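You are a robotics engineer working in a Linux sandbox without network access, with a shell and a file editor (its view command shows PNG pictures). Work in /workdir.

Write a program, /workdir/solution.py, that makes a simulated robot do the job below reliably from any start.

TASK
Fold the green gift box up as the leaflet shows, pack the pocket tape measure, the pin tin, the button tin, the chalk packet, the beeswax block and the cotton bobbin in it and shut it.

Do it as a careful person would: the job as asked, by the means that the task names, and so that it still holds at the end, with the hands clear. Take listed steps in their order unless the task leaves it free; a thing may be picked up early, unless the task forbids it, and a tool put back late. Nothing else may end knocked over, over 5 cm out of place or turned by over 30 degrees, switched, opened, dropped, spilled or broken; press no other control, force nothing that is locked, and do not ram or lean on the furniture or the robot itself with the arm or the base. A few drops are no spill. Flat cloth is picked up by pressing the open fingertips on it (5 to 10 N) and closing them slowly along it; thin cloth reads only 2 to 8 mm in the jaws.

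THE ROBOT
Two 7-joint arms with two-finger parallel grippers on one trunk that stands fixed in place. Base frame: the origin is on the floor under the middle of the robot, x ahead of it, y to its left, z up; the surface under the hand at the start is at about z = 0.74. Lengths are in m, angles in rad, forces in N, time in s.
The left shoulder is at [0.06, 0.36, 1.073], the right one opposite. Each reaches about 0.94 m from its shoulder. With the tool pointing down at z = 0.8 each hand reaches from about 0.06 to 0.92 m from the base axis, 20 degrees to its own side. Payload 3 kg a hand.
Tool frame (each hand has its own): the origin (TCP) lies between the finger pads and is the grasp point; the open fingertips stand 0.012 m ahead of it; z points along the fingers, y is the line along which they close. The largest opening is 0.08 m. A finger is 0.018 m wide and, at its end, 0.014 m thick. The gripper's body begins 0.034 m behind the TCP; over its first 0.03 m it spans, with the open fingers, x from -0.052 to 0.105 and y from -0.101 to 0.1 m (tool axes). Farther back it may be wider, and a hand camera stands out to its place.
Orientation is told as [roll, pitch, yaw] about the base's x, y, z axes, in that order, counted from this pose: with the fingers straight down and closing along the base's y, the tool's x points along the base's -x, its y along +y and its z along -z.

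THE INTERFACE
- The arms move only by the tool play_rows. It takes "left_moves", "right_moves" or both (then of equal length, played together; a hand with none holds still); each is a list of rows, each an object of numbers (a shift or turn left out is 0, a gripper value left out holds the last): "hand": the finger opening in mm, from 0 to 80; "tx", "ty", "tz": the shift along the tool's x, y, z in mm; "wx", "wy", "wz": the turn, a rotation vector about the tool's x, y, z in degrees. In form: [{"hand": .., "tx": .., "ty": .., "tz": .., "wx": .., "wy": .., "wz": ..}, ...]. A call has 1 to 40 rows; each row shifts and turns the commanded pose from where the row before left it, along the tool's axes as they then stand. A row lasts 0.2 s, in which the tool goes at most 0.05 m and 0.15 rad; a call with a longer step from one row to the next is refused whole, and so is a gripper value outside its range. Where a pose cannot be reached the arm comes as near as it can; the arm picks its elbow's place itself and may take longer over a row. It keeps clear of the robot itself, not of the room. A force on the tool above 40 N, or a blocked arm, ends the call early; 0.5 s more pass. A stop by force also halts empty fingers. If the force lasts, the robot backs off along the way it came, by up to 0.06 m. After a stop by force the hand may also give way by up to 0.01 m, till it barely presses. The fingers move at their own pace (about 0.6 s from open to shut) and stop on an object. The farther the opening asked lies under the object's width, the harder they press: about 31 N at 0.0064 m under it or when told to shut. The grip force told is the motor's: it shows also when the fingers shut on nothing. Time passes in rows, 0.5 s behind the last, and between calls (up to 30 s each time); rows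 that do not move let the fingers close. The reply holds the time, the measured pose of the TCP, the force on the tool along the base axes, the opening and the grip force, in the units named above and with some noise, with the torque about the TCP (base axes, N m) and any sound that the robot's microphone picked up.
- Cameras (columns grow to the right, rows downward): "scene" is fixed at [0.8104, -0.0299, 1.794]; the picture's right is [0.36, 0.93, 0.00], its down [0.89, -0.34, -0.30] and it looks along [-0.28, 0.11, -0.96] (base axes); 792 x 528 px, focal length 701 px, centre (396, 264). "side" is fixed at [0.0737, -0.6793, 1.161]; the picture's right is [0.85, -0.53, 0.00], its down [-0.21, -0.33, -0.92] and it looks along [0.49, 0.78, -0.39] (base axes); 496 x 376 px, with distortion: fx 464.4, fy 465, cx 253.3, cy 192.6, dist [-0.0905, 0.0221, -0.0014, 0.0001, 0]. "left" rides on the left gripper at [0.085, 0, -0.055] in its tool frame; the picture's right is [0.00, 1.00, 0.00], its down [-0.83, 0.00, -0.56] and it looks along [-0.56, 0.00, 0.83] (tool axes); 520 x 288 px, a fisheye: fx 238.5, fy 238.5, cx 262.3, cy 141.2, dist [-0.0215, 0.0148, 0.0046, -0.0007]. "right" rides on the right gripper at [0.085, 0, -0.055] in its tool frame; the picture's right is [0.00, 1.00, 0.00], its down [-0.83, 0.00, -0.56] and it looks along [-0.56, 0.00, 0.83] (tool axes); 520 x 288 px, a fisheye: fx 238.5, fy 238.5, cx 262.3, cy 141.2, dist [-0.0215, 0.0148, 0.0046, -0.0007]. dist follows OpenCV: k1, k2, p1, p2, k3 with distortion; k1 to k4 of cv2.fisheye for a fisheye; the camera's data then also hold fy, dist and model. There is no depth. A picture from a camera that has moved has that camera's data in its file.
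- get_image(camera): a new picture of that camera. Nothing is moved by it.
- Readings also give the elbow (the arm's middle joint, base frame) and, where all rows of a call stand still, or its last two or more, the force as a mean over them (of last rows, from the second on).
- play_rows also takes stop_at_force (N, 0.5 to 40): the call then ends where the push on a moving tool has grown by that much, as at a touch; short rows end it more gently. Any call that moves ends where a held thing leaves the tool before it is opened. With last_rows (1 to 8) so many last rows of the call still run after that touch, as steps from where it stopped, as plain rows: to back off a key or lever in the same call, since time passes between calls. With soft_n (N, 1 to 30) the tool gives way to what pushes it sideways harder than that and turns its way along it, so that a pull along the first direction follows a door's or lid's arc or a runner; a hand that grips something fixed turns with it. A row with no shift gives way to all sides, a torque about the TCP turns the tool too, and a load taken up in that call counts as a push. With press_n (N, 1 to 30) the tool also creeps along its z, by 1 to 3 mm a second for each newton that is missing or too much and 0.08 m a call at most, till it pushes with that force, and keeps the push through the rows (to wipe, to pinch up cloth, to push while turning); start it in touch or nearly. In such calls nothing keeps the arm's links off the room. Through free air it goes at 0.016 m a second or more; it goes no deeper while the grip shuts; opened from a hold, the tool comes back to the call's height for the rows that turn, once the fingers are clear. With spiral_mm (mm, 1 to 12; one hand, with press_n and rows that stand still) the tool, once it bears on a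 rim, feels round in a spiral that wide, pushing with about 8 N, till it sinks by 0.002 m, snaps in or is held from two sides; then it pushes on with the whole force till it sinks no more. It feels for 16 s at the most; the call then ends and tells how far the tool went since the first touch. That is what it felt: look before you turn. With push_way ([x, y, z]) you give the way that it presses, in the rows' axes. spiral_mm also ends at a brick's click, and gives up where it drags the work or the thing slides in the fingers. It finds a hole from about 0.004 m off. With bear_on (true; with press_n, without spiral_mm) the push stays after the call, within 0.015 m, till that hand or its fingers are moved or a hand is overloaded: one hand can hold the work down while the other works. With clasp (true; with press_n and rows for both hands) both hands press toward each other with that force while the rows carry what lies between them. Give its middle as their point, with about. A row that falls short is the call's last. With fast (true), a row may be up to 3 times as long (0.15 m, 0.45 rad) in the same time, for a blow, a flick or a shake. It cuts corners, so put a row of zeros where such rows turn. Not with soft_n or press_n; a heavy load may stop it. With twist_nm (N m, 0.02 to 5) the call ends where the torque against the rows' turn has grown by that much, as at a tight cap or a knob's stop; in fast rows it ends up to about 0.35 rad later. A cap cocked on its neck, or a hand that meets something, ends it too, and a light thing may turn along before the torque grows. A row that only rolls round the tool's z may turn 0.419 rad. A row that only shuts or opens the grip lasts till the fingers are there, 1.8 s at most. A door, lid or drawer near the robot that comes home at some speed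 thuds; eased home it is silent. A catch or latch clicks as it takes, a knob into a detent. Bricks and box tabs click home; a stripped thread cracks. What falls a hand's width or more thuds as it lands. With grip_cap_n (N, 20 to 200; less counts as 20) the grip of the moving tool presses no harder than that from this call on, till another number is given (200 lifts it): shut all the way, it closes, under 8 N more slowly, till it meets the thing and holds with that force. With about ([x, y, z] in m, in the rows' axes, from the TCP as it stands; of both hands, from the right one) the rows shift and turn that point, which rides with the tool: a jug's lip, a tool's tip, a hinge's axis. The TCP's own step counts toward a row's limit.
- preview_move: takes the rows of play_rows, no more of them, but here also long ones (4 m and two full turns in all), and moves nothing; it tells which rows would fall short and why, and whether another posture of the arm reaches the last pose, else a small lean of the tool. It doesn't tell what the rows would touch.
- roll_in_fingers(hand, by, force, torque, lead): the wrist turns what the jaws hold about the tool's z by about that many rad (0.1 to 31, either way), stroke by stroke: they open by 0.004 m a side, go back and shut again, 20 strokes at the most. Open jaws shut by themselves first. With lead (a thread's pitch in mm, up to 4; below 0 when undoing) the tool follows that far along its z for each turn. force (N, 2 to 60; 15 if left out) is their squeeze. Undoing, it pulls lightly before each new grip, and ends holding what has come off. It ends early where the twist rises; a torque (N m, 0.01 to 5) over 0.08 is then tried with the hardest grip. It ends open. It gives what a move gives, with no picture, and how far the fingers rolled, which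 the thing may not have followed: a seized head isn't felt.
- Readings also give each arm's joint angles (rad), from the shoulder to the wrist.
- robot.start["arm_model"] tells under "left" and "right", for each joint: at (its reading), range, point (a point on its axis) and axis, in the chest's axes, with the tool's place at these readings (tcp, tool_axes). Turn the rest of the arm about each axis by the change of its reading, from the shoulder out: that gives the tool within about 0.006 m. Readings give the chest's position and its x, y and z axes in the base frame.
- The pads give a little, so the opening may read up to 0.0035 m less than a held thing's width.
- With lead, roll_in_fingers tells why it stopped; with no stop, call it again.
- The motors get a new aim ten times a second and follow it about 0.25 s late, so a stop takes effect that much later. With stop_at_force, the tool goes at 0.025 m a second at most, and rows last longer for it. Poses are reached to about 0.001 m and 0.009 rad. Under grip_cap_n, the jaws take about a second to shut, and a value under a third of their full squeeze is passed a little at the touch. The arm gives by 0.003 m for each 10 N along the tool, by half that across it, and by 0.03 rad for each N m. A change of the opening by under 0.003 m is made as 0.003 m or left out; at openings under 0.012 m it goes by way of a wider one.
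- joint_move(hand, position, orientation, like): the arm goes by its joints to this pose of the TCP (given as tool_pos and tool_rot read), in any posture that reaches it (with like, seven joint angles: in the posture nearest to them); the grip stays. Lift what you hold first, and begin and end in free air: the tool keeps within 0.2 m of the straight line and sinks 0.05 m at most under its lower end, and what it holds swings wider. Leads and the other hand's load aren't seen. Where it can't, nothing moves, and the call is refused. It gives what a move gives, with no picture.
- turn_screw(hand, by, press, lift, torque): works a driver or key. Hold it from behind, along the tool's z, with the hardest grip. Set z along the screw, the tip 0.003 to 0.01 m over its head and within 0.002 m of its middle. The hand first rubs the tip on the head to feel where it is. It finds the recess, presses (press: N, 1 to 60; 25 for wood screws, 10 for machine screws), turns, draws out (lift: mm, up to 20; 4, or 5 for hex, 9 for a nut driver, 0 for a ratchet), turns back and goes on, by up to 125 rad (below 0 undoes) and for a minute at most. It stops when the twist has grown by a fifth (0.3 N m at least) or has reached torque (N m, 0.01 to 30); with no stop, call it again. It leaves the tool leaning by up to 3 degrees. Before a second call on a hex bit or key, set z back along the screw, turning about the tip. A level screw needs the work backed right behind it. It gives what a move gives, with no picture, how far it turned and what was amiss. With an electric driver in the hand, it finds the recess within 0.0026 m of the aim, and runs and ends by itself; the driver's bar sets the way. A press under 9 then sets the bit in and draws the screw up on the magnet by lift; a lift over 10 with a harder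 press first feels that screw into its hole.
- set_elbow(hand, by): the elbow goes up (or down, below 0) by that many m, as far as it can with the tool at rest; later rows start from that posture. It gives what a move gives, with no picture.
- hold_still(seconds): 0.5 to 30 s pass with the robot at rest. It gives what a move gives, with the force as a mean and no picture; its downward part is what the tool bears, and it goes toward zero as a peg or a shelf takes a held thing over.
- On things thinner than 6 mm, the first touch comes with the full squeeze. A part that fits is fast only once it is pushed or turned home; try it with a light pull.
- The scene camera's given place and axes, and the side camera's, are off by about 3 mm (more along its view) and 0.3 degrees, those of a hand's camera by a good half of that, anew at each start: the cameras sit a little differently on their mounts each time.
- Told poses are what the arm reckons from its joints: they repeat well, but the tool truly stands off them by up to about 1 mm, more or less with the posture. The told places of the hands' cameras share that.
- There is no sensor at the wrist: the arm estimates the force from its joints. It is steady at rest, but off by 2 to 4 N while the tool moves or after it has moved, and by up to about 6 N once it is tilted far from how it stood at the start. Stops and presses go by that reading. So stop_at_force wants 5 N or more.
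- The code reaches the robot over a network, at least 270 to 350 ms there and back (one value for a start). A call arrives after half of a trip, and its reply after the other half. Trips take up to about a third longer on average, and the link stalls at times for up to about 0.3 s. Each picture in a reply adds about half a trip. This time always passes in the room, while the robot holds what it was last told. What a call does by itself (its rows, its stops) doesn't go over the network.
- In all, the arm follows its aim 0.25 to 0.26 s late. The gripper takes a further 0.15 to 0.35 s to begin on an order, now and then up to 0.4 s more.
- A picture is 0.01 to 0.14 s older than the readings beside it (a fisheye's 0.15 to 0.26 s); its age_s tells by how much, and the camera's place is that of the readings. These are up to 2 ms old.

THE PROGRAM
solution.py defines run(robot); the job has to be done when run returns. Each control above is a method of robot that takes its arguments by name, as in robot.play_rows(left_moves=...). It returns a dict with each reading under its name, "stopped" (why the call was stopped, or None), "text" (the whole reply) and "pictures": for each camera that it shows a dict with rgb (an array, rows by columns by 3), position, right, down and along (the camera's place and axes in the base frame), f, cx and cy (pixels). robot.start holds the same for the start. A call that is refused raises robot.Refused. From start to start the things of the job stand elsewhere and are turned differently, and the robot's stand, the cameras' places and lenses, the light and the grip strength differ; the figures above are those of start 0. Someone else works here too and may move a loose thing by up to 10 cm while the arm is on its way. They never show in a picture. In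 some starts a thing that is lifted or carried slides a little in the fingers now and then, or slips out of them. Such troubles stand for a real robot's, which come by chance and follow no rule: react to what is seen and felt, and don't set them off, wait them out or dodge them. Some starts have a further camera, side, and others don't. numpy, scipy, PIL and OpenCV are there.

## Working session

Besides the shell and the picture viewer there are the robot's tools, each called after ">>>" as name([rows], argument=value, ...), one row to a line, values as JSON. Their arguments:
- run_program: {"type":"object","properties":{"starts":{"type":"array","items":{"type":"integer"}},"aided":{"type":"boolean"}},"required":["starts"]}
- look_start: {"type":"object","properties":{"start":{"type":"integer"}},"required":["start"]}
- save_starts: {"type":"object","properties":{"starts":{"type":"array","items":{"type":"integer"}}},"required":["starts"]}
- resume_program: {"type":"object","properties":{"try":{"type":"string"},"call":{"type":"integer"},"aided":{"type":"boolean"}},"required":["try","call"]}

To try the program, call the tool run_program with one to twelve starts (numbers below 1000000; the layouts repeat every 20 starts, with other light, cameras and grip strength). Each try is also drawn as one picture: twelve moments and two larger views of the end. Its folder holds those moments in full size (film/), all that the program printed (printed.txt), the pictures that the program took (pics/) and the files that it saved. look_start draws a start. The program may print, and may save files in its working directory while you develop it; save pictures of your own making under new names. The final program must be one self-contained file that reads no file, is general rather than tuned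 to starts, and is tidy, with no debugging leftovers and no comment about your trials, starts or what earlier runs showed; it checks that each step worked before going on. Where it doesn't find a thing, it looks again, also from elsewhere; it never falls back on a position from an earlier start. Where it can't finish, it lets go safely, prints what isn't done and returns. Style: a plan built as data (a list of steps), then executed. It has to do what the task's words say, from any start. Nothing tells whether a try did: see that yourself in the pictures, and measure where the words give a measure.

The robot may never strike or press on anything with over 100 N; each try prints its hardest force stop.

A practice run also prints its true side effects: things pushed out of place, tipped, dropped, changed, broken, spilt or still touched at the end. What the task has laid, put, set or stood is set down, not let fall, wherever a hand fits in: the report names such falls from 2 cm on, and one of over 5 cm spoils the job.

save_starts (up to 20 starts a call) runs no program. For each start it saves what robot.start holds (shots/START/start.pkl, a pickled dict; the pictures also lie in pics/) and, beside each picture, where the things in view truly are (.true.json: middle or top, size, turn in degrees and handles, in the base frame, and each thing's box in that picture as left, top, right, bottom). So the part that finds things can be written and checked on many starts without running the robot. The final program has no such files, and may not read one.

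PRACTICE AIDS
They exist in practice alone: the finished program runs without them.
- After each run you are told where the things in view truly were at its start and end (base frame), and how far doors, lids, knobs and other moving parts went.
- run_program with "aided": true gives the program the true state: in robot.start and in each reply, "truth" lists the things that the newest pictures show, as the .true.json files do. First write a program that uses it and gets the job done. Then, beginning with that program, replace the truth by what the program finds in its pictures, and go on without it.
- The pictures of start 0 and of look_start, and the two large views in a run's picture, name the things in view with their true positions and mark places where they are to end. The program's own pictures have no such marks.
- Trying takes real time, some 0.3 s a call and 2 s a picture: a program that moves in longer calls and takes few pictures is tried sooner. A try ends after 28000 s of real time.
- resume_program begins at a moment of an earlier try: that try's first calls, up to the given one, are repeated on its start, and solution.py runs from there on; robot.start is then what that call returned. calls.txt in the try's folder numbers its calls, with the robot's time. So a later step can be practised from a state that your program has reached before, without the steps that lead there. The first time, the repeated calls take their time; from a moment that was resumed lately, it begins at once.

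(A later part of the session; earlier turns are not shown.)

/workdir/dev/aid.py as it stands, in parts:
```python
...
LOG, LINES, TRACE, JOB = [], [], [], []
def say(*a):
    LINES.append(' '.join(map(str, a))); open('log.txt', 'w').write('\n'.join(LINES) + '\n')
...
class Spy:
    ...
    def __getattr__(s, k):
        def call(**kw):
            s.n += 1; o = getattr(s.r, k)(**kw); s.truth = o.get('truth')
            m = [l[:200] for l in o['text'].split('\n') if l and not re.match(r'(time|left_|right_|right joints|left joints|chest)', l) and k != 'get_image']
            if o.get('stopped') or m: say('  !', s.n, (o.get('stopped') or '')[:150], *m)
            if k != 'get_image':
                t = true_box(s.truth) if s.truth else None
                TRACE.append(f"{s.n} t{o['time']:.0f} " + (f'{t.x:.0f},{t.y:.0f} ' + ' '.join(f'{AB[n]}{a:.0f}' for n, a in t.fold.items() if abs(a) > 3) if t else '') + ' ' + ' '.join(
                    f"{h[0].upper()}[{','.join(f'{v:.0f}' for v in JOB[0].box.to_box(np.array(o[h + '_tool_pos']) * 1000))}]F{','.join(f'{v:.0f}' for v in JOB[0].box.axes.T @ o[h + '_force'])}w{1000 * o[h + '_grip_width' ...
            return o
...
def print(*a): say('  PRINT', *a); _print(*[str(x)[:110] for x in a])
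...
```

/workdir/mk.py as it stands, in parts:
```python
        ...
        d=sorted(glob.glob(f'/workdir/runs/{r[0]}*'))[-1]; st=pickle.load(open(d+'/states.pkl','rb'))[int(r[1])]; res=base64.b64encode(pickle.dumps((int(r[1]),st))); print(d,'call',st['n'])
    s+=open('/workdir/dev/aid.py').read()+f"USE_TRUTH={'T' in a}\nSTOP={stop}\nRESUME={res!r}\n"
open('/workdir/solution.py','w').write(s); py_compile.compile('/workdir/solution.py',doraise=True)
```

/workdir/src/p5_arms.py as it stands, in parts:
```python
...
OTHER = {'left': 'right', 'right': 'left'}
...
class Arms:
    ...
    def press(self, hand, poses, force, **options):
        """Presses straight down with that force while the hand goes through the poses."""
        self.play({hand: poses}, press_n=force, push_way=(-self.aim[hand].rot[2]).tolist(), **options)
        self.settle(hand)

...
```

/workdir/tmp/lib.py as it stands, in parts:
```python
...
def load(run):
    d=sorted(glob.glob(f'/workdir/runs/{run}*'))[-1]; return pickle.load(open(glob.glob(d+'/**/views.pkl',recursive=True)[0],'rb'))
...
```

```bash
cd /workdir; cat > lg.py <<'E'
#!/usr/bin/env python
"""lg.py RUN [from step [to step]] : short log"""
import sys,glob,re
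for d in sorted(glob.glob(f'/workdir/runs/{sys.argv[1]}*')):
    print('==',d[14:]); on=len(sys.argv)<3; o=''
    for l in open(d+'/log.txt'):
        l=l.rstrip()
        if l[0].isdigit():
            on=len(sys.argv)<3 or (int(l.split()[0])>=int(sys.argv[2]) and (len(sys.argv)<4 or int(l.split()[0])<=int(sys.argv[3])))
        if not on: continue
        l=re.sub(r'(force )?stops so far.*','',l); l=re.sub(r'hardest press.*','',l)
        if re.fullmatch(r'\s*! \d+\s*',l): continue
        l=re.sub(r'hand out of reach, approached as far as the arm can','OOR',l); l=re.sub(r'\(the readings.*','',l); l=re.sub(r'\bnp\.float64|array','',l)
        if l.startswith('  look'):
            w=l.split(); keep=[x for x in w[3:] if not re.match(r'[a-zA-Z]+(-?\d+)/(-?\d+)$',x) or abs(eval(re.sub('[a-zA-Z]','',x).replace('/','-')))>3 or repr(re.match('[a-zA-Z]+',x)[0]) in l]
            o+=' |'+w[1]+w[2]+' '+' '.join(x for x in keep if x[0] not in "['"); continue
        o+='\n'+l[:190]
    print(o[1:])
E
grep -h '!' runs/078_start101/log.txt | head -20 | cut -c1-300
```

```text
  ! 24 stopped in row 18 (left hand): the force on the tool passed its limit at 40 N (the readings are from after the stop); the commanded pose is now the me stops so far: 1, the hardest at 40 N stopped in row 18 (left hand): the force on the tool passed its limit at 40 N (the readings are from afte
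  ! 25  stops so far: 1, the hardest at 40 N
  ! 26  stops so far: 1, the hardest at 40 N
  ! 27  stops so far: 1, the hardest at 40 N
  ! 28  stops so far: 1, the hardest at 40 N
  ! 29  stops so far: 1, the hardest at 40 N
  ! 30  stops so far: 1, the hardest at 40 N
  ! 32  stops so far: 1, the hardest at 40 N
  ! 33  stops so far: 1, the hardest at 40 N
  ! 34  stops so far: 1, the hardest at 40 N
  ! 35  stops so far: 1, the hardest at 40 N
  ! 36  stops so far: 1, the hardest at 40 N
  ! 38  stops so far: 1, the hardest at 40 N
  ! 39  stops so far: 1, the hardest at 40 N
  ! 40  stops so far: 1, the hardest at 40 N
  ! 41  stops so far: 1, the hardest at 40 N
  ! 42  stops so far: 1, the hardest at 40 N
  ! 44  stops so far: 1, the hardest at 40 N
  ! 45  stops so far: 1, the hardest at 40 N
  ! 47  stops so far: 1, the hardest at 40 N
```

```bash
cd /workdir; python - <<'E'
import re
s=open('dev/aid.py').read()
s=s.replace("""m = [l[:200] for l in o['text'].split('\\n') if l and not re.match(r'(time|left_|right_|right joints|left joints|chest)', l) and k != 'get_image']""",
"""m = [l[:200] for l in o['text'].split('\\n') if l and not re.match(r'(time|left_|right_|right joints|left joints|chest|stops so far|hardest press|stopped in)', l) and k != 'get_image']""")
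s=s.replace("""say('  !', s.n, (o.get('stopped') or '')[:150], *m)""","""say('  !', s.n, re.sub(r'\\(the readings.*','',(o.get('stopped') or ''))[:150], *m)""")
s=s.replace("""for h in OTHER if JOB[0].box))""","""for h in OTHER if JOB[0].box) + ' J' + '/'.join(','.join(f'{v:.2f}' for v in o[h + '_joint angles']) for h in OTHER))""")
open('dev/aid.py','w').write(s)
E
./lg.py 078 | sed -e 's/the force on the tool passed its limit at/F/' | cut -c1-260 | grep -v PRINT | head -230
```

```text
== 078_start100
0 find the blank and the things call 0 t0 None
1 slide the blank within reach call 18 t36 571,202,-5 |21l d0.6,-0.7,0.5 |27l d0.7,-1.0,-0.3
  ! 28 stopped in row 20 (left hand): F 40 N 
  ! 48 stopped in row 19 (left hand): F 40 N 
2 start the far side call 61 t157 464,240,-5 |64l d1.0,-0.9,-0.1 |68r d2.1,-0.7,-0.2 |76r d1.8,-0.6,0.3 fs27/29
3 start the near side call 76 t196 466,240,-6 |84r d1.8,-0.9,0.3 ns38/30
4 stand the near side up call 84 t221 469,241,-5 |89l d0.3,-0.9,0.2 |93r d1.3,-0.8,0.2 |100r d2.0,-1.1,-0.4 ns80/82
5 stand the far side up call 100 t261 469,241,-4 |107r d1.4,-1.4,-0.5 fs80/80
6 turn the far front ear in call 107 t285 468,240,-4 |113r d2.1,-1.1,-0.5 ffe82/80
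7 turn the near front ear in call 113 t308 469,241,-5 |119r d1.7,0.4,-0.5
8 fold the front wall over the ears call 119 t330 469,243,-4 |121r d0.8,0.2,-0.5
  ! 132 stopped in row 4 (left hand): F 40 N 
  ! 134 stopped in row 4 (right hand): F 40 N 
  ! 136  heard: click, click  |139l FAILED d201.1,-78.0,-90.5 ns78/89 fs72/89 nfe82/90 ffe80/90 F2/90 T0/81 I0/99
  ! 142 stopped in row 4 (left hand): the arm was blocked (arm near the robot's body); the commanded pose is now the measured one the left forearm leant on something, up to 28 N 
  ! 143 stopped in row 3 (left hand): the arm was blocked (forearm on the robot's body); the commanded pose is now the measured one the left forearm leant on something, up to 46 N 
  ! 144  the left forearm leant on something, up to 33 N 
  ! 145  left OOR: row 7 (row 7: joint 2, 4 at its end (1 is at the shoulder); short by 0.007 m and 0.0 rad)  |148l FAILED d211.2,-72.9,-89.0 T81/75 I99/105 B0/-18
  ! 149  left OOR: row 6 (row 6: the arm would meet the other arm; short by 0.014 m and 0.052 rad) 
== 078_start101
0 find the blank and the things call 0 t0 None
1 slide the blank within reach call 18 t37 546,172,33 |21l d-0.1,-1.9,0.5
  ! 24 stopped in row 18 (left hand): F 40 N 
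2 start the far side call 43 t108 497,189,1 |46l d0.6,-1.3,0.5 |50r d-0.1,-2.2,0.5 |58r d0.5,-2.5,-0.3 fs28/30
3 start the near side call 58 t148 497,189,1 |66r d-0.1,-2.6,-0.4 ns33/28
4 stand the near side up call 66 t172 499,189,2
  ! 67 stopped in row 2 (left hand): F 40 N  |72l d0.4,-1.2,-0.4 |76r d-0.0,-2.7,-0.4 |83r d0.6,-2.9,-0.4 ns81/82
5 stand the far side up call 83 t215 500,189,2 |90r d0.4,-2.8,-0.4 fs81/81
6 turn the far front ear in call 90 t240 500,189,2 |96r d1.1,-2.8,-0.5 ffe82/80
7 turn the near front ear in call 96 t263 499,192,2 |102r d-0.6,-3.3,-0.3 nfe80/81
8 fold the front wall over the ears call 102 t285 500,193,2 |104r d-0.2,-1.3,-0.3
  ! 115  heard: click, click 
9 slide the lid within reach call 118 t340 500,192,2 |123l d0.2,-0.8,-0.4 T88/80 I92/99
  ! 124 stopped in row 18 (left hand): F 40 N 
  ! 132 stopped in row 19 (left hand): F 40 N 
10 turn the near back ear in call 157 t442 528,133,-1 |160r d0.2,-1.8,0.2 |164l d-0.1,-1.6,0.2 |170l d0.5,-2.3,0.3 nbe80/84
11 turn the far back ear in call 170 t481 528,133,-1 |176l d0.1,-1.9,0.1 fbe78/85
12 crease the near wing call 176 t504 532,134,-3 |181l d0.5,-1.5,0.1 |185r d1.1,-1.9,0.3
  ! 186  right OOR: row 2 (row 2: the arm would meet the other arm; short by 0.028 m and 0.035 rad) 
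  ! 198  right OOR: row 2 (row 2: the arm would meet the other arm; short by 0.026 m and 0.035 rad) 
  ! 210  right OOR: row 2 (row 2: the arm would meet the other arm; short by 0.02 m and 0.035 rad) 
== 078_start102
0 find the blank and the things call 0 t0 None
1 slide the blank within reach call 18 t36 577,107,1 |21l d0.7,-1.0,-0.4 |27l d0.4,-1.8,0.3
  ! 28 stopped in row 19 (left hand): F 40 N 
2 start the far side call 53 t131 502,100,0 |56l d0.4,-0.6,0.3 |60r d-0.9,-0.5,0.8 fs4/0 |68r d-0.1,-0.8,-0.3 fs28/29
3 start the near side call 68 t170 502,100,-0 |76r d-0.2,-1.2,-0.2 ns35/27
4 stand the near side up call 76 t194 506,101,1 |81l d0.4,-1.0,-0.5 |85r d0.4,-1.2,-0.5 |92r d1.7,-1.1,-0.4 ns81/82
5 stand the far side up call 92 t234 506,101,1 |99r d1.4,-1.4,-0.4
6 turn the far front ear in call 99 t258 505,101,1 |105r d1.0,-1.2,-0.4 ffe82/80
7 turn the near front ear in call 105 t280 506,101,1 |111r d1.1,-1.5,-0.4
8 fold the front wall over the ears call 111 t303 506,102,1 |113r d1.4,-1.2,-0.5
  ! 129  heard: click, click 
9 slide the lid within reach call 130 t361 506,102,1 |135l d0.2,-2.0,-0.1 T88/81 I92/98
  ! 136 stopped in row 19 (left hand): F 40 N 
10 turn the near back ear in call 161 t441 503,100,0 |164r d0.2,-0.5,0.3 |168l d0.3,-2.1,0.4 |174l d0.6,-1.8,0.4 nbe84/84
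11 turn the far back ear in call 174 t479 504,100,0 |180l d0.0,-1.4,-0.3
12 crease the near wing call 180 t502 509,104,-2 |185l d-0.2,-1.4,-0.4 |189r d1.0,-1.4,-0.3 fbe80/84
  ! 190  right OOR: row 3 (row 3: the arm would meet the other arm; short by 0.014 m and 0.017 rad) 
  ! 191  right OOR: row 3 (row 3: the arm would meet the other arm; short by 0.005 m and 0.0 rad)  |197l d-0.2,-0.8,-0.4 |201r d1.2,-0.8,-0.2
  ! 202  right OOR: row 3 (row 3: the arm would meet the other arm; short by 0.01 m and 0.017 rad) 
  ! 203  right OOR: row 4 (row 4: the arm would meet the other arm; short by 0.005 m and 0.0 rad)  |209l d0.5,-0.8,-0.4 |213r d0.8,-1.5,-0.2 fbe80/84
  ! 214  right OOR: row 3 (row 3: the arm would meet the other arm; short by 0.01 m and 0.017 rad) 
== 078_start104
0 find the blank and the things call 0 t0 None
1 slide the blank within reach call 18 t36 503,112,-20 |21l d-0.1,-1.0,0.0
  ! 24 stopped in row 10 (left hand): F 40 N 
2 start the far side call 31 t68 503,112,-13 |34l d0.2,-0.3,0.5 |38r d-1.6,-0.4,0.3 |46r d-1.9,-0.8,-0.5 fs29/31
3 start the near side call 46 t104 502,113,-13 |54r d-1.6,-1.0,-0.5 ns35/27
4 stand the near side up call 54 t128 505,112,-13 |60l d-0.5,-0.7,0.5 |64r d-1.4,-1.1,0.4 ns28/27 |71r d-1.1,-0.9,-0.3 ns79/80
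5 stand the far side up call 71 t170 506,112,-12 |78r d-1.2,-1.2,-0.3
6 turn the far front ear in call 78 t194 506,112,-12 |84r d-0.4,-0.8,-0.4 ffe82/80
7 turn the near front ear in call 84 t216 506,112,-12 |90r d-2.4,-0.9,-0.3
8 fold the front wall over the ears call 90 t238 505,113,-12 |92r d-2.3,-0.8,-0.4
  ! 103 stopped in row 5 (right hand): F 40 N 
  ! 105 stopped in row 5 (left hand): F 42 N 
  ! 107  heard: click, click  |110l FAILED d198.3,-78.1,-90.4 ns75/89 fs74/89 nfe81/90 ffe80/90 F2/90 T0/81 I0/100
  ! 113 stopped in row 3 (left hand): the arm was blocked (arm near the robot's body); the commanded pose is now the measured one  |120l FAILED d210.4,-75.6,-89.0 T81/77 I100/104 B0/-25
  ! 121  left OOR: row 11 (row 11: the arm is stretched; short by 0.006 m and 0.017 rad) 
  ! 124  left OOR: row 1 (row 1: the arm would meet the other arm; short by 0.004 m and 0.0 rad) 
  ! 125  left OOR: row 1 (row 1: the arm would meet the other arm; short by 0.005 m and 0.0 rad) 
  ! 126  left OOR: row 1 (row 1: the arm would meet the other arm; short by 0.005 m and 0.0 rad) 
  ! 127  left OOR: row 1 (row 1: the arm would meet the other arm; short by 0.028 m and 0.0 rad) 
== 078_start106
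0 find the blank and the things call 0 t0 None
1 slide the blank within reach call 18 t36 467,35,12 |21l d0.6,-1.0,0.1 |27l d-0.6,-1.6,-0.3 |33l d-0.3,-1.5,-0.2 |39l d-1.0,-2.0,0.2
2 start the far side call 39 t95 426,67,1 |42l d-0.8,-1.7,0.2 |46r d0.5,-1.6,0.1 |54r d0.6,-1.8,-0.4 fs27/30
3 start the near side call 54 t132 427,66,1 |62r d0.6,-2.4,-0.3 ns39/28
4 stand the near side up call 62 t157 430,67,2 |67l d0.3,-1.3,-0.2 |71r d1.2,-2.4,-0.5 ns26/28 |78r d0.4,-2.5,-0.3 ns81/82
5 stand the far side up call 78 t198 429,66,2 |85r d0.5,-2.9,-0.3
6 turn the far front ear in call 85 t223 429,66,2 |91r d1.2,-3.1,-0.3 ffe80/80
7 turn the near front ear in call 91 t246 428,69,2 |97r d0.7,-0.5,-0.3
8 fold the front wall over the ears call 97 t268 429,69,2 |99r d0.8,-0.3,-0.3
  ! 110 stopped in row 6 (left hand): F 40 N 
  ! 112 stopped in row 4 (right hand): F 41 N 
  ! 113 stopped in row 1 (left hand): the arm was blocked (arm near the other arm); the commanded pose is now the measured one  |118l FAILED d200.1,-78.8,-90.3 ns78/89 fs76/89 nfe81/90 ffe80/90 F1/90 T0/76 I0/104
  ! 119 stopped in row 11 (left hand): F 52 N 
  ! 127  left OOR: row 10 (row 10: joint 7 at its end (1 is at the shoulder); short by 0.024 m and 0.087 rad) 
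  ! 129 stopped in row 4 (left hand): F 48 N 
  ! 130  heard: click, click 
  ! 131  left OOR: row 1 (row 1: joint 7 at its end (1 is at the shoulder); short by 0.021 m and 0.0 rad) 
== 078_start108
0 find the blank and the things call 0 t0 None
1 slide the blank within reach call 18 t36 391,111,7 |21l d-0.9,-2.4,0.0
  ! 24 stopped in row 4 (left hand): F 40 N 
  ! 34 stopped in row 12 (left hand): F 40 N 
2 start the far side call 47 t106 418,106,-0 |50l d0.2,-2.3,-0.4 |54r d1.2,-2.3,-0.7 |62r d1.8,-2.2,0.1 fs28/29
3 start the near side call 62 t142 420,106,-1 |70r d1.2,-1.6,0.2 ns36/28
4 stand the near side up call 70 t166 422,106,0 |75l d-0.6,-2.8,0.1 |79r d0.8,-2.7,0.1 |86r d0.7,-2.8,0.1 ns81/82
5 stand the far side up call 86 t206 421,106,0 |93r d0.7,-3.0,0.1 fs80/81
6 turn the far front ear in call 93 t230 420,109,0 |99r d1.1,-1.3,0.0 ffe78/80
7 turn the near front ear in call 99 t252 421,108,0 |105r d0.9,-2.3,0.2
8 fold the front wall over the ears call 105 t276 421,107,0 |107r d1.1,-1.0,0.2
  ! 118 stopped in row 3 (left hand): F 40 N 
  ! 120 stopped in row 5 (left hand): F 46 N  |125l FAILED d200.0,-76.1,-89.8 ns78/89 fs75/89 nfe82/90 ffe80/90 F2/90 T0/78 I0/102
  ! 126 stopped in row 12 (left hand): F 56 N 
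  ! 127  the right upper arm leant on something, up to 6 N 
  ! 128  the right upper arm leant on something, up to 21 N 
  ! 129  the right upper arm leant on something, up to 8 N 
  ! 130  the right upper arm leant on something, up to 8 N 
  ! 131  the right upper arm leant on something, up to 7 N  |133l FAILED d198.3,-75.5,-89.0 T78/74 I102/106 B0/-34
  ! 134  left OOR: row 11 (row 11: joint 7 at its end (1 is at the shoulder); short by 0.015 m and 0.052 rad) 
  ! 136 stopped in row 4 (right hand): F 60 N 
  ! 138 stopped in row 5 (right hand): F 61 N 
== 078_start110
0 find the blank and the things call 0 t0 None
1 slide the blank within reach call 18 t38 543,229,-51 |21l d1.2,0.3,-0.5 |28l d1.4,-0.9,-0.4
2 start the far side call 28 t72 467,210,-9 |31l d1.4,-0.9,-0.4 |35r d2.8,-0.5,-0.6 |43r d2.2,-0.2,-0.1 fs26/28
3 start the near side call 43 t110 468,210,-10 |51r d2.4,-0.5,0.1 ns36/30
4 stand the near side up call 51 t134 471,210,-9 |56l d1.2,-0.4,-0.1 |60r d2.3,-0.6,-0.1 |67r d2.8,-0.6,0.2 ns82/82
5 stand the far side up call 67 t176 471,210,-9 |74r d3.2,-0.8,0.1 fs80/81
6 turn the far front ear in call 74 t200 468,211,-9 |80r d3.1,-0.9,0.1 ffe80/80
7 turn the near front ear in call 80 t223 468,211,-9 |86r d2.9,-0.5,0.2 nfe86/82
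8 fold the front wall over the ears call 86 t245 472,211,-9 |88r d3.0,-0.1,0.1
  ! 91 stopped in row 10 (right hand): F 40 N 
  ! 112 stopped in row 2 (left hand): F 40 N 
  ! 114 stopped in row 4 (right hand): the held thing left the tool; the commanded pose is now the measured one  |119l d0.5,-0.6,-0.1 F1/49 T0/55 I0/31 |123r d2.5,-0.9,-0.1 |138r d3.4,0.7,-0.1 |153r d2.4,0.4,-0.1
== 078_start113
0 find the blank and the things call 0 t0 None
1 slide the blank within reach call 26 t60 603,269,30 |29l d0.0,-1.0,0.3 |35l d0.9,-1.5,0.2 |41l d0.4,-0.8,0.1
  ! 42 stopped in row 19 (left hand): F 40 N 
2 start the far side call 61 t166 516,229,-11 |64l d0.5,-0.6,0.3 |68r d1.0,-0.9,0.3 |76r d1.1,-0.9,-0.3 fs28/30
3 start the near side call 76 t204 517,229,-11 |84r d0.9,-1.5,-0.3 ns35/27
4 stand the near side up call 84 t229 521,229,-10 |89l d1.1,-0.8,0.4 |93r d0.5,-2.0,0.4 |100r d1.5,-1.4,-0.3 ns80/81
5 stand the far side up call 100 t270 521,229,-10 |107r d1.1,-1.6,-0.3 fs80/81
6 turn the far front ear in call 107 t295 521,229,-10 |113r d1.2,-1.5,-0.3 ffe82/80
7 turn the near front ear in call 113 t317 521,229,-10 |119r d1.0,0.9,-0.3
8 fold the front wall over the ears call 119 t340 521,232,-10 |121r d0.9,0.7,-0.3
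  ! 137  heard: click, click 
9 slide the lid within reach call 138 t398 521,232,-10 |143l d0.6,-1.1,-0.0 T88/82 I92/97 |149l d2.6,-2.5,0.3 nfe85/90 |155l d1.9,-1.3,0.8 |161l d1.2,-1.2,0.5
10 turn the near back ear in call 161 t461 536,162,11 |164r d0.5,-1.2,0.3 |168l d-0.4,-1.6,0.3 |174l d0.7,-2.5,0.5 nbe82/84
11 turn the far back ear in call 174 t500 537,162,11 |180l d1.2,-2.2,0.1 fbe80/85
12 crease the near wing call 180 t523 539,162,10 |185l d-0.2,-0.7,-0.3 |189r d1.7,-1.6,-0.0
  ! 190  right OOR: row 3 (row 3: the arm would meet the other arm; short by 0.02 m and 0.035 rad) 
  ! 202  right OOR: row 3 (row 3: the arm would meet the other arm; short by 0.021 m and 0.035 rad) 
  ! 214  right OOR: row 3 (row 3: the arm would meet the other arm; short by 0.019 m and 0.035 rad) 
== 078_start115
0 find the blank and the things call 0 t0 None
1 slide the blank within reach call 22 t47 636,103,8 |25l d-1.4,-0.1,0.0
  ! 28 stopped in row 10 (left hand): F 40 N 
2 start the far side call 53 t133 565,99,1 |56l d-1.6,-0.3,0.1 |60r d-1.1,-0.4,-0.0 |68r d-0.4,-1.1,0.3 fs31/31
3 start the near side call 68 t172 567,97,0 |76r d-0.2,-0.4,0.1 ns7/7 |84r d-1.3,-0.3,-0.4 ns27/30
4 stand the near side up call 84 t223 571,98,2 |90l d-1.4,0.3,-0.4 |94r d-0.6,-1.0,-0.5 ns28/30 |101r d-0.4,-0.8,-0.4 ns80/81
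5 stand the far side up call 101 t267 570,98,2 |108r d-0.5,-1.1,-0.4
6 turn the far front ear in call 108 t292 570,98,2 |114r d-0.3,-1.2,-0.5 ffe82/80
7 turn the near front ear in call 114 t314 570,98,2 |120r d-1.3,-2.1,-0.4 nfe82/81
8 fold the front wall over the ears call 120 t337 570,98,2 |122r d-1.3,-2.1,-0.4
  ! 138  heard: click, click 
9 slide the lid within reach call 139 t395 570,98,2 |145l d-1.9,0.1,-0.4 T88/81 I92/98 |151l d-1.3,0.6,-0.4 |157l d-1.8,0.2,-0.2 |163l d-1.7,0.7,0.1
10 turn the near back ear in call 163 t459 565,99,1 |166r d-1.2,-0.3,0.0 |170l d-2.1,-0.9,0.1 |176l d-1.3,-1.0,0.2 nbe84/85
11 turn the far back ear in call 176 t497 566,98,1 |182l d-0.6,-0.4,0.4
12 crease the near wing call 182 t520 568,100,0 |187l d-1.6,-0.3,0.2 |191r d-0.6,-0.9,0.2
  ! 192  right OOR: row 2 (row 2: the arm would meet the other arm; short by 0.022 m and 0.035 rad) 
  ! 204  right OOR: row 2 (row 2: the arm would meet the other arm; short by 0.018 m and 0.035 rad) 
  ! 216  right OOR: row 2 (row 2: the arm would meet the other arm; short by 0.018 m and 0.035 rad) 
== 078_start116
0 find the blank and the things call 0 t0 None
1 slide the blank within reach call 18 t36 511,208,19 |21l d-0.2,-0.4,-0.0 |27l d-0.2,-0.3,-0.3 |33l d-0.7,-0.1,0.2 |39l d-1.1,0.0,-0.3
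2 start the far side call 39 t98 427,283,-6 |42l d-1.0,0.7,-0.1
  ! 44 stopped in row 2 (left hand): F 40 N 
  ! 52 stopped in row 6 (left hand): F 40 N 
  ! 61 stopped in row 2 (left hand): F 40 N 
== 078_start117
0 find the blank and the things call 0 t0 None
1 slide the blank within reach call 24 t50 463,270,-9 |27l d-0.5,-1.0,0.2
  ! 30 stopped in row 6 (left hand): F 40 N 
2 start the far side call 43 t99 445,253,-6 |46l d-0.8,-0.5,-0.5 |50r d-2.0,-0.8,0.6 |58r d-1.8,-0.6,-0.1 fs26/26
3 start the near side call 58 t136 444,254,-6 |66r d-1.8,-0.5,-0.5 ns10/7 |74r d-2.6,-0.5,0.0 ns30/30 fs31/26
4 stand the near side up call 74 t184 447,254,-5
  ! 75 stopped in row 2 (left hand): F 40 N  |80l d-0.5,-0.2,-0.1 |84r d-1.7,-0.8,0.0 ns31/30 |91r d-2.1,-0.9,0.2 ns79/80
5 stand the far side up call 91 t225 449,253,-5 |98r d-1.5,-1.1,0.1 fs81/82
6 turn the far front ear in call 98 t249 448,253,-5 |104r d-0.9,-1.1,0.1 ffe80/79
7 turn the near front ear in call 104 t272 449,253,-5 |110r d-1.2,1.1,0.1 nfe84/82
8 fold the front wall over the ears call 110 t294 449,255,-5 |112r d-1.2,1.2,0.1
  ! 123 stopped in row 3 (left hand): F 40 N 
  ! 125 stopped in row 4 (left hand): F 44 N 
  ! 127  heard: click, click 
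  ! 128  the left upper arm leant on something, up to 6 N  |130l FAILED d190.8,-77.5,-89.9 ns76/89 fs74/89 nfe82/90 ffe79/90 F2/90 T0/81 I0/100
  ! 131  left OOR: row 8 (row 8: joint 4 at its end (1 is at the shoulder); short by 0.026 m and 0.105 rad) 
  ! 135  left OOR: row 2 (row 2: joint 2, 4 at its end (1 is at the shoulder); short by 0.01 m and 0.0 rad)  |138l FAILED d191.8,-74.4,-89.0 B0/-4 |142r FAILED d97.0,-75.7,271.0 F90/90 B-4/-8
  ! 152  right OOR: row 7 (row 7: joint 7 at its end (1 is at the shoulder); short by 0.003 m and 0.087 rad)  |153r FAILED d72.6,-19.4,-25.0 F90/90 I102/106 B-8/-2
  ! 154 stopped in row 5 (left hand): F 48 N 
  ! 157  left OOR: row 3 (row 3: the arm would meet the other arm; short by 0.005 m and 0.0 rad) 
  ! 158  left OOR: row 1 (row 1: the arm would meet the other arm; short by 0.035 m and 0.0 rad) 
== 078_start119
0 find the blank and the things call 0 t0 None
1 slide the blank within reach call 20 t39 464,166,8 |23l d-0.1,-0.8,-0.3
2 start the far side call 23 t46 464,166,8 |26l d-0.1,-0.7,-0.3 |30r d0.3,-1.1,-0.3
  ! 32  right OOR: row 3 (row 3: the arm would meet the other arm; short by 0.012 m and 0.052 rad)
  ! 36 stopped in row 2 (left hand): F 40 N  |41l d0.4,-0.4,-0.5 |45r d0.3,-0.5,-0.5
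  ! 47  right OOR: row 3 (row 3: the arm would meet the other arm; short by 0.012 m and 0.052 rad) 
  ! 61  right OOR: row 3 (row 3: the arm would meet the other arm; short by 0.01 m and 0.052 rad) 
```

```bash
cd /workdir; for s in 101 104; do echo == $s; awk '$1>=19 && $1<=32' runs/078_start$s/trace.txt; awk '$1>=22 && $1<=26' runs/078_start$s/calls.txt | cut -c1-260; done; echo; awk '$1>=40 && $1<=62' runs/078_start116/trace.txt; ls runs/078_start101
```

```text
== 101
19 t42 545,175  L[108,383,230]F-0,-0,-1w80e1 R[1,-199,200]F-2,-2,-1w0e1
20 t45 545,175  L[-0,129,220]F0,1,-1w0e1 R[-0,-200,200]F-0,-2,0w0e0
22 t51 545,175  L[104,214,17]F-1,0,-0w76e1 R[-1,-200,200]F-0,-1,-0w0e1
23 t53 545,175  L[104,213,15]F-5,2,16w76e2 R[-1,-200,200]F0,-1,-2w0e1
24 t58 528,186  L[150,189,15]F1,0,1w76e29 R[-1,-200,200]F0,-1,-0w0e1
25 t59 528,186  L[150,189,15]F1,0,0w76e0 R[-1,-200,220]F1,-2,-1w0e1
26 t61 528,186  L[150,189,16]F1,-0,-1w76e0 R[-55,-284,220]F-1,-1,-0w0e0
27 t63 528,186  L[150,189,35]F0,-0,-1w76e1 R[-55,-284,220]F-0,-2,-1w0e1
28 t66 528,186  L[204,273,200]F1,0,-0w76e1 R[-55,-284,220]F-0,-1,1w0e0
29 t68 528,186  L[204,273,200]F1,-0,-1w76e1 R[-0,-200,201]F-0,-1,0w0e1
30 t72 528,186  L[-0,129,219]F-2,-0,1w0e1 R[0,-200,200]F-0,-1,1w0e0
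32 t79 528,186  L[103,213,16]F2,-0,-0w76e1 R[65,-209,200]F-0,-1,0w0e0
22 51.2 s play_rows
23 53.3 s play_rows
24 57.6 s play_rows
25 59.3 s play_rows
26 61.0 s play_rows
== 104
19 t40 505,113  L[-199,332,230]F2,1,-0w80e1 R[-1,-201,200]F-1,-1,1w0e1
20 t43 505,113  L[0,129,220]F2,0,-0w0e1 R[-1,-201,200]F-2,-0,1w0e1
22 t49 505,113  L[103,214,16]F2,1,0w76e1 R[-2,-201,200]F-1,-0,1w0e1
23 t51 506,113  L[104,215,15]F-3,1,15w76e2 R[-3,-201,201]F-1,-0,1w0e1
24 t54 503,113  L[69,231,16]F2,1,-0w76e58 R[-2,-200,200]F-2,-1,0w0e1
25 t56 503,113  L[69,231,16]F2,1,-0w76e0 R[-2,-201,221]F1,0,-1w0e0
26 t57 503,113  L[69,231,16]F2,1,0w76e0 R[31,-295,220]F-2,-0,0w0e0
27 t59 503,113  L[68,230,35]F2,1,0w76e1 R[31,-294,220]F-2,-0,-0w0e1
28 t61 503,113  L[34,325,200]F2,-0,-1w76e1 R[32,-294,220]F-2,-0,1w0e0
29 t63 503,113  L[33,325,200]F2,0,-0w76e1 R[-0,-200,200]F0,-2,0w0e0
30 t68 503,113  L[-1,131,220]F2,0,0w0e1 R[-0,-200,200]F-0,1,0w0e0
32 t71 503,113  L[18,130,220]F2,-0,0w0e1 R[1,-200,200]F-4,1,0w0e1
22 49.1 s play_rows
23 51.2 s play_rows
24 54.0 s play_rows
25 55.6 s play_rows
26 57.3 s play_rows

40 t102 428,283  L[-6,145,220]F-2,1,2w0e1 R[-1,-201,200]F1,-0,1w0e1
41 t104 428,283  L[-0,50,200]F-1,1,1w0e0 R[-1,-201,200]F1,1,1w0e1
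43 t107 428,283  L[-0,45,18]F1,2,2w80e1 R[-1,-202,200]F1,1,1w0e1
44 t108 428,283  L[-0,45,17]F-1,1,2w80e2 R[-1,-201,200]F1,-0,2w0e1
45 t110 428,283  L[-0,45,17]F-1,1,2w80e0 R[-1,-202,220]F1,-1,-0w0e1
46 t112 428,284  L[-0,45,17]F0,2,1w80e0 R[10,-301,220]F1,1,2w0e0
47 t113 428,284  L[-0,45,37]F0,-1,1w80e1 R[9,-301,220]F1,1,2w0e1
48 t116 428,284  L[-11,145,200]F0,-0,0w80e1 R[9,-301,220]F2,1,1w0e0
49 t118 428,284  L[-11,145,199]F-0,-0,1w80e1 R[-0,-199,200]F-0,-1,1w0e1
50 t120 428,284  L[0,50,199]F-0,3,1w0e1 R[-0,-200,200]F1,0,2w0e1
52 t123 428,284  L[-0,45,17]F-2,2,6w79e2 R[-0,-199,200]F1,0,1w0e1
53 t124 428,284  L[-0,46,17]F-1,2,1w80e0 R[0,-199,220]F-0,0,-0w0e1
54 t126 428,284  L[-1,45,17]F-0,3,1w80e1 R[11,-298,220]F-1,2,2w0e1
55 t128 428,284  L[-0,45,37]F-1,2,-0w80e1 R[11,-298,220]F-1,2,1w0e1
56 t130 428,284  L[-12,145,200]F1,-0,0w80e2 R[10,-298,220]F0,1,1w0e1
57 t132 428,284  L[-12,145,200]F-0,1,1w80e2 R[-1,-200,200]F0,-1,1w0e1
58 t134 428,284  L[-1,50,200]F-1,3,0w0e1 R[-1,-200,200]F-0,0,0w0e1
60 t137 428,284  L[-1,46,18]F0,2,2w80e1 R[-1,-200,200]F-0,-0,2w0e1
61 t138 428,284  L[-1,46,17]F-1,2,2w80e2 R[-1,-200,200]F0,-1,1w0e1
62 t140 428,284  L[-1,46,17]F-1,2,2w80e0 R[-1,-200,220]F1,-0,-0w0e0
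calls.txt
film
film.png
log.txt
pics
printed.txt
solution.py
states.pkl
trace.txt
views.pkl
```

```bash
cd /workdir; cat dev/kin.py; cat tmp/fake.py; cat tmp/lib.py; python - <<'E'
import pickle,pprint
s=pickle.load(open('shots/0/start.pkl','rb'))
pprint.pprint(s['arm_model'],width=200,compact=True)
E
```

```text
import numpy as np,pickle
from scipy.spatial.transform import Rotation as Rot
def rod(a,t):
    K=np.array([[0,-a[2],a[1]],[a[2],0,-a[0]],[-a[1],a[0],0]]); return np.eye(3)+np.sin(t)*K+(1-np.cos(t))*K@K
class Arm:
    def __init__(s,start,h):
        m=start['arm_model'][h]; c=np.array(start['chest position'])
        s.at=np.array(m['at']); s.rng=np.array(m['range']); s.pt=np.array(m['point'])+c; s.ax=np.array(m['axis']); s.ax/=np.linalg.norm(s.ax,axis=1)[:,None]
        s.tcp=np.array(m['tcp'])+c; s.R=np.array(m['tool_axes']).T
    def fk(s,q):
        R=np.eye(3); t=np.zeros(3); P=[];A=[]
        for i in range(7):
            P.append(R@s.pt[i]+t); A.append(R@s.ax[i])
            Ri=rod(s.ax[i],q[i]-s.at[i]); t=t+R@(s.pt[i]-Ri@s.pt[i]); R=R@Ri
        return R@s.tcp+t,R@s.R,np.array(P),np.array(A)
    def ik(s,q,p,R,it=30):
        q=q.copy()
        for _ in range(it):
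            p0,R0,P,A=s.fk(q); e=np.r_[p-p0,Rot.from_matrix(R@R0.T).as_rotvec()*0.3]
            if np.linalg.norm(e)<1e-4: break
            J=np.vstack([np.cross(A,p0-P).T,A.T*0.3])
            free=np.ones(7)
            for k in range(3):
                Jf=J*free; dq=Jf.T@np.linalg.solve(Jf@Jf.T+1e-4*np.eye(6),e)
                bad=(q+dq<s.rng[:,0])|(q+dq>s.rng[:,1])
                if not (bad&(free>0)).any(): break
                free[bad]=0
            q=np.clip(q+dq*min(1,0.3/max(1e-9,abs(dq).max())),s.rng[:,0],s.rng[:,1])
        return q,np.linalg.norm(e)
    def follow(s,q,p,R,n=12):
        p0,R0,_,_=s.fk(q); rv=Rot.from_matrix(R0.T@R).as_rotvec()
        for k in range(1,n+1): q,e=s.ik(q,p0+(p-p0)*k/n,R0@Rot.from_rotvec(rv*k/n).as_matrix())
        return q,e
    def caps(s,q):
        p,R,P,A=s.fk(q); x,y,z=R.T
        return {'upper':(P[0],P[3],.065),'fore':(P[3],P[4],.06),'w6':(P[4]-A[5]*.06,P[4]+A[5]*.06,.05),'w7':(p-z*.25,p-z*.12,.048),
                'hand':(p-z*.07-y*.075,p-z*.07+y*.075,.035),'cam':(p-z*.065,p-z*.065+x*.09,.025),'fing':(p,p-z*.04,.02)}
def segd(a,b,c,d):
    t=np.linspace(0,1,15)[:,None]; X=a+(b-a)*t; v=d-c; u=np.clip((X-c)@v/(v@v+1e-12),0,1)[:,None]
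    return np.linalg.norm(X-c-v*u,axis=1).min()
def gap(c1,c2):
    return min((segd(a[0],a[1],b[0],b[1])-a[2]-b[2],k,l) for k,a in c1.items() for l,b in c2.items())
"""kinematic dry run: which poses are out of reach, smallest hand gap"""
exec(open('tmp/lib.py').read())
sys.path.insert(0,'dev'); import kin, geo
ST=pickle.load(open('shots/11/start.pkl','rb')); ARM={h:kin.Arm(ST,h) for h in OTHER}
class Fake:
    Refused=RuntimeError
    def __init__(s,gaps): s.start=ST; s.r={**ST,'text':'heard: click, click'}; s.q={h:np.array(ST[h+'_joint angles']) for h in OTHER}; s.bad={}; s.what=''; s.gaps=gaps; s.n=0
    def play_rows(s,**kw):
        s.n+=1; rows={h:kw.get(h+'_moves',[]) for h in OTHER}
        for h in OTHER:
            p=np.array(s.r[h+'_tool_pos']); R=Rotation.from_euler('xyz',s.r[h+'_tool_rot']).as_matrix()@DOWN
            for k,r in enumerate(rows[h]):
                assert np.linalg.norm([r['tx'],r['ty'],r['tz']])<=50 and np.linalg.norm([r['wx'],r['wy'],r['wz']])<8.5
                p=p+R@[r['tx'],r['ty'],r['tz']]/1000; R=R@turn([r['wx'],r['wy'],r['wz']],1)
                if 'hand' in r: s.r[h+'_grip_width']=max(r['hand'],6)/1000
                if k%3==2 or k==len(rows[h])-1:
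                    s.q[h],e=ARM[h].ik(s.q[h],p,R,12)
                    if e>0.003: s.bad[s.what+' '+h[0]]=max(s.bad.get(s.what+' '+h[0],0),round(e*1000))
                    if s.gaps:
                        o=OTHER[h]; po=np.array(s.r[o+'_tool_pos'])
                        if np.linalg.norm(p-po)<0.3:
                            g=geo.handgap(p*1000,R,s.r[h+'_grip_width']*1000,po*1000,Rotation.from_euler('xyz',s.r[o+'_tool_rot']).as_matrix()@DOWN,s.r[o+'_grip_width']*1000)
                            if g[0]<28: s.bad[s.what+' gap']=min(s.bad.get(s.what+' gap',(99,)),g)
            s.r[h+'_tool_pos']=p; s.r[h+'_tool_rot']=Rotation.from_matrix(R@DOWN).as_euler('xyz')
        return dict(s.r)
    def hold_still(s,**k): return dict(s.r)
def dry(x,y,yaw,gaps=False):
    f=Fake(gaps); job=Job(f); job.box=Box(x,y,yaw); st={}
    def look(hand,*ch):
        for c in ch: job.expect({c:st.get(c,0)})
    job.look=look
    job.station('left',PARKED['left']); job.station('right',PARKED['right'])
    for step in PLAN:
        f.what=step.what
        if step.action in(survey,make_room): continue
        try:
            job.take_hold(step.hold)
            if step.action is fold:
                h,sta,name,push,top,least=step.arguments; job.station(h,sta); push(job,h,name,top,6.5,**step.options); job.station(h,sta); st[name]=0.58*top-3; job.expect(st)
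            elif step.action is raise_back:
                n=[0]
                def lk(hand,*c): job.expect({'back wall':43*n[0]}); n[0]=1
                job.look=lk; step.action(job,*step.arguments); job.look=lambda *a:None
            elif step.action is pack:
                th=step.arguments[0]; job.arms.travel('right',Pose(np.array([550,-150,760.]),heading(45),th.size[1])); put(job,th,th.size[1])
            else: step.action(job,*step.arguments)
        except Trouble as t: f.bad[step.what+' T']=str(t)
    return f.bad
if __name__=='__main__':
    a=list(map(float,sys.argv[1:]))
    for i in range(0,len(a),3): print(a[i:i+3],dry(*a[i:i+3],gaps=len(a)==3))
import sys,json,pickle,time,glob
exec(''.join(open(f).read() for f in sorted(glob.glob('/workdir/src/p*.py')))+open('/workdir/dev/aid.py').read().split('class Spy')[0])
def load(run):
    d=sorted(glob.glob(f'/workdir/runs/{run}*'))[-1]; return pickle.load(open(glob.glob(d+'/**/views.pkl',recursive=True)[0],'rb'))
def mk(e,mount=None):
    p={**e['picture'],'rgb':cv2.imdecode(e['picture']['rgb'],1)}; m=mount if mount is not None else e['mount'] if e['mount'] is not None else np.zeros(6)
    v=View(p,m); v.free=np.unpackbits(e['free'])[:v.free.size].reshape(v.free.shape).copy(); return v
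def draw(v,box=None,text='',k=1.5,box2=None):
    im=np.array(v.picture['rgb'])[:,:,::-1].astype(float); im=255*(im/255)**0.75; im[v.free==0]*=(0.7,0.7,1.0); im=cv2.resize(im.astype(np.uint8),None,fx=k,fy=k,interpolation=cv2.INTER_CUBIC)
    for b,c in ((box,(0,0,255)),(box2,(255,255,0))):
        if b:
            n,p,w=silhouette(v,b)
            for u in v.project(b.place(n,p)): cv2.circle(im,tuple(np.int32(((u+0.5)*k-0.5)*16)),14,c,-1,8,4)
    cv2.putText(im,text,(5,18),0,0.6,(0,255,255),2); return im
def sheet(ims,cols=2):
    h,w=max(i.shape[0] for i in ims),max(i.shape[1] for i in ims); o=np.zeros((h*-(-len(ims)//cols),w*cols,3),np.uint8)
    for k,i in enumerate(ims): o[k//cols*h:k//cols*h+i.shape[0],k%cols*w:k%cols*w+i.shape[1]]=i
    cv2.imwrite('/workdir/tmp/a.jpg',o)
def diff(box, t):
    d = t.to_box((box.x, box.y, TABLE))
    return f'd{d[0]:.1f},{d[1]:.1f},{box.yaw - t.yaw:.1f} ' + ' '.join(f"{AB[k]}{box.fold.get(k, 0):.0f}/{a:.0f}" for k, a in t.fold.items() if abs(a) > 3 or abs(box.fold.get(k, 0)) > 3)
{'left': {'at': [0.34016, -0.10629, 0.08901, 2.32181, 0.01187, 0.92485, 0.42132],
          'axis': [[0.0, 0.0, -1.0], [0.3337, 0.9427, 0.0], [0.0999, -0.0354, -0.9944], [0.4157, 0.9095, 0.0094], [-0.729, 0.327, 0.6013], [0.4093, 0.9124, 0.0], [-0.0006, 0.0003, 1.0]],
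          'point': [[0.06, 0.36, 0.0], [0.06, 0.36, 0.0], [0.0284, 0.3712, 0.3142], [0.103, 0.337, 0.3229], [0.4278, 0.1902, 0.1579], [0.4278, 0.1902, 0.1579], [0.5082, 0.1542, 0.051]],
          'range': [[-2.86234, 2.86234], [-1.72788, 1.72788], [-2.86234, 2.86234], [0.10472, 3.03687], [-2.86234, 2.86234], [-0.57596, 3.12414], [-3.64774, 2.07694]],
          'slides': [False, False, False, False, False, False, False],
          'tcp': [0.5082, 0.1542, -0.049],
          'tool_axes': [[-1.0, 0.0002, -0.0006], [0.0002, 1.0, -0.0003], [0.0006, -0.0003, -1.0]]},
 'right': {'at': [0.03648, -0.25011, 0.07522, 2.42409, 0.02234, 0.96691, 0.09721],
           'axis': [[0.0, 0.0, 1.0], [-0.0365, 0.9993, 0.0], [-0.2474, -0.009, 0.9689], [-0.1092, 0.9938, -0.0186], [0.8194, 0.0794, -0.5677], [-0.0966, 0.9953, -0.0002], [0.0001, -0.0002, -1.0]],
           'point': [[0.06, -0.36, 0.0], [0.06, -0.36, 0.0], [-0.0182, -0.3629, 0.3062], [0.0613, -0.3537, 0.3265], [0.4223, -0.3169, 0.1764], [0.4223, -0.3169, 0.1764], [0.5099, -0.3084, 0.0694]],
           'range': [[-2.86234, 2.86234], [-1.72788, 1.72788], [-2.86234, 2.86234], [0.10472, 3.03687], [-2.86234, 2.86234], [-0.57596, 3.12414], [-3.64774, 2.07694]],
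           'slides': [False, False, False, False, False, False, False],
           'tcp': [0.5099, -0.3084, -0.0306],
           'tool_axes': [[-1.0, 0.0004, -0.0001], [0.0004, 1.0, -0.0002], [0.0001, -0.0002, -1.0]]}}
```

```bash
cd /workdir; for s in 101 117 108; do echo == $s; awk '$1>=44 && $1<=126' runs/078_start$s/trace.txt | sed -E 's/^([0-9]+) .*L\[([^]]*)\]F([^w]*)w.*/\1:\3/' | tr '\n' ' '; echo; done; awk '$1>=113 && $1<=125' runs/078_start117/trace.txt;  awk '$1>=86 && $1<=100' runs/078_start110/trace.txt
```

```text
== 101
44:1,1,-1 45:1,-0,1 47:1,0,-1 48:-6,-1,28 49:-4,-1,28 51:-3,-0,28 52:-3,-1,27 53:-5,-0,29 54:-5,-1,29 55:-6,-1,29 56:-5,-1,29 57:-4,-0,29 59:-3,-0,29 60:-3,-1,29 61:-0,0,27 62:2,1,29 63:2,1,29 64:2,1,29 65:2,0,29 67:2,-1,-0 68:3,0,-1 69:2,-1,-2 70:3,-1,-2 71:1,-1,-1 73:2,1,-2 74:-4,-0,27 75:-3,0,25 77:-3,-0,25 78:-3,0,24 79:-2,-0,24 80:-2,-0,25 81:-2,0,24 82:-3,0,25 84:-3,-0,25 85:-3,0,25 86:-3,-0,26 87:-3,-0,25 88:-3,-0,25 89:-4,-0,26 91:-3,-0,24 92:-3,-0,25 93:-3,-0,25 94:-2,0,24 95:-3,-0,25 97:-3,0,26 98:-2,1,25 99:-2,1,25 100:-2,1,25 101:-2,0,25 103:-3,-0,25 105:-3,-0,25 106:-2,-0,25 107:-2,1,25 108:-2,3,27 109:-1,3,27 110:-1,3,27 111:-1,3,27 112:-2,3,28 113:-2,3,28 114:0,0,27 115:1,0,27 116:0,1,27 117:1,1,26 118:1,1,26 119:3,1,-1 120:2,-2,-2 121:2,0,-2 122:3,0,1 124:1,-1,1 125:1,-1,0 126:2,-1,-0 
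== 117
44:0,-0,-0 45:1,1,-0 47:-1,-1,1 48:-7,-3,28 49:-7,-2,28 51:-8,-3,28 52:-7,-4,29 53:-8,-3,30 54:-8,-2,29 55:-8,-2,29 56:-7,-2,29 57:-6,-2,28 59:-6,-2,28 60:-5,-3,28 61:-4,-2,27 62:-1,-1,27 63:-1,-1,27 64:-1,-1,27 65:-2,-1,27 67:-0,-0,26 68:-1,-0,27 69:0,-0,26 70:1,-2,29 71:1,-2,29 72:1,-1,29 73:1,-2,29 75:-0,0,2 76:-2,-0,0 77:-1,-0,-0 78:-0,-0,1 79:-0,-0,1 81:-0,-1,1 82:-6,-3,26 83:-6,-3,25 85:-6,-3,25 86:-6,-3,25 87:-4,-2,27 88:-4,-2,27 89:-4,-1,25 90:-4,-2,25 92:-4,-2,24 93:-4,-1,25 94:-4,-2,25 95:-4,-2,25 96:-4,-2,26 97:-2,-4,27 99:-4,-2,24 100:-4,-2,25 101:-3,-1,25 102:-2,-4,26 103:-2,-4,27 105:-3,-2,25 106:-4,-2,28 107:-4,-2,27 108:-4,-1,27 109:-2,-3,27 111:-2,-4,27 113:-3,-2,25 114:-4,-2,25 115:-4,-1,27 116:-1,1,27 117:-1,1,27 118:-1,1,26 119:-1,1,26 120:-1,1,26 121:-1,1,27 122:-1,-1,27 123:-0,2,4 124:0,-3,5 125:-0,3,9 126:-1,2,4 
== 108
44:-5,2,12 45:1,1,-1 46:1,-0,-1 48:1,-0,-1 49:1,-0,-1 51:-2,1,-1 52:-7,1,30 53:-6,2,27 55:-6,2,27 56:-7,0,27 57:-4,1,27 58:-7,2,27 59:-6,2,28 60:-6,2,27 61:-5,2,27 63:-5,1,27 64:-5,0,27 65:-1,1,26 66:1,-0,29 67:1,-0,29 68:1,1,28 69:1,-0,28 71:1,1,-1 72:1,1,-1 73:-0,1,-1 74:1,-1,-0 76:-0,-1,-0 77:-2,-1,24 78:-3,-2,27 80:-2,-2,25 81:-2,-2,27 82:-2,-2,27 83:-2,-1,27 84:-3,-1,28 85:-2,-1,25 87:-2,-1,24 88:-3,-1,27 89:-2,-1,27 90:-2,-1,27 91:-2,-0,26 92:-3,-1,28 94:-2,-2,24 95:-2,-2,27 96:-2,-1,27 97:-2,-1,26 98:-2,-1,27 100:-3,-1,28 101:-2,1,27 102:-2,1,27 103:-1,1,26 104:-2,0,27 106:-2,1,27 108:-2,3,27 109:-2,2,27 110:-2,2,27 111:-1,3,27 112:-1,3,28 113:-1,3,27 114:-2,3,28 115:-1,3,27 116:-1,3,27 117:-1,-0,27 118:1,1,0 119:1,-1,3 120:0,5,6 121:1,3,2 122:0,0,-0 123:0,0,-0 124:1,0,-0 126:11,-2,-2 
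113 t302 451,254  L[2,146,17]F-3,-2,25w80e1 R[-0,-210,71]F1,-1,3w0e1
114 t303 451,254  L[2,146,17]F-4,-2,25w80e1 R[-0,-207,17]F0,-0,2w0e1
115 t307 451,254  L[2,146,17]F-4,-1,27w80e1 R[-0,-201,12]F1,-10,1w0e5
116 t315 451,256 nfe84 F72 T8 I8 L[2,147,17]F-1,1,27w80e2 R[0,-115,108]F1,-2,2w0e2
117 t320 451,256 nfe105 ffe106 F93 T43 I14 L[2,147,17]F-1,1,27w80e2 R[-0,-85,86]F1,2,9w56e4
118 t322 451,256 nfe100 ffe100 F90 T60 I10 L[2,147,17]F-1,1,26w80e2 R[-0,-80,79]F2,1,4w42e2
119 t325 451,256 nfe97 ffe95 F88 T68 I9 L[2,147,17]F-1,1,26w80e2 R[-0,-80,75]F1,-0,3w42e2
120 t327 451,256 nfe92 ffe91 F86 T77 I9 L[2,147,17]F-1,1,26w80e2 R[-0,-80,70]F1,-0,3w42e1
121 t332 451,256 nfe90 ffe90 F89 T97 I60 L[2,147,17]F-1,1,27w80e2 R[-1,-77,20]F-1,2,5w42e2
122 t334 451,255 nfe90 ffe90 F89 T96 I63 L[2,147,17]F-1,-1,27w80e1 R[-1,-72,19]F-1,1,2w28e2
123 t335 454,258 nfe90 ffe90 F90 T69 I111 L[3,150,18]F-0,2,4w80e5 R[2,-76,20]F0,-1,3w9e5
124 t337 453,257 nfe90 ffe90 F90 T66 I113 B-4 L8 L[3,148,18]F0,-3,5w80e2 R[1,-76,38]F1,3,-1w9e3
125 t338 450,247 nfe90 ffe90 F90 T66 I114 B-14 L30 L[6,139,29]F-0,3,9w80e16 R[-2,-75,121]F2,-4,-4w14e128
87 t248 469,212 ffe80 L[-1,147,17]F1,-0,26w80e2 R[0,-91,189]F-1,0,0w0e1
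89 t254 469,212  L[1,147,17]F1,-0,27w80e2 R[1,-210,72]F0,-0,-1w0e1
90 t256 469,212  L[1,147,17]F1,-0,26w80e2 R[1,-206,16]F-1,0,-1w0e1
91 t258 470,216  L[1,147,18]F1,-1,5w80e2 R[2,-201,13]F-0,-3,0w10e6
92 t260 470,216  L[1,147,37]F2,0,-1w80e1 R[1,-201,13]F-1,-2,0w0e0
93 t262 470,216 nfe82 ffe80 L[-15,247,200]F3,-2,0w80e1 R[2,-201,13]F-1,-2,-2w0e0
94 t264 470,216 nfe82 ffe80 L[-15,246,200]F2,-1,2w80e1 R[1,-201,33]F-1,0,-3w0e0
95 t267 470,216  L[-15,246,200]F2,-2,-0w80e1 R[18,-300,200]F0,1,-1w0e1
96 t271 470,216 nfe82 ffe80 L[-15,246,200]F3,-1,1w80e1 R[-0,-200,200]F-1,-1,-1w0e0
97 t273 470,216 nfe82 ffe80 L[1,152,200]F2,0,2w0e1 R[0,-200,200]F-1,-1,-1w0e1
99 t276 470,216 fs77 L[0,148,19]F2,-0,-0w80e1 R[-4,-204,200]F-0,-1,-0w0e1
100 t279 470,216 fs77 L[1,148,17]F-4,-4,28w80e2 R[-4,-204,200]F1,-1,-1w0e1
```

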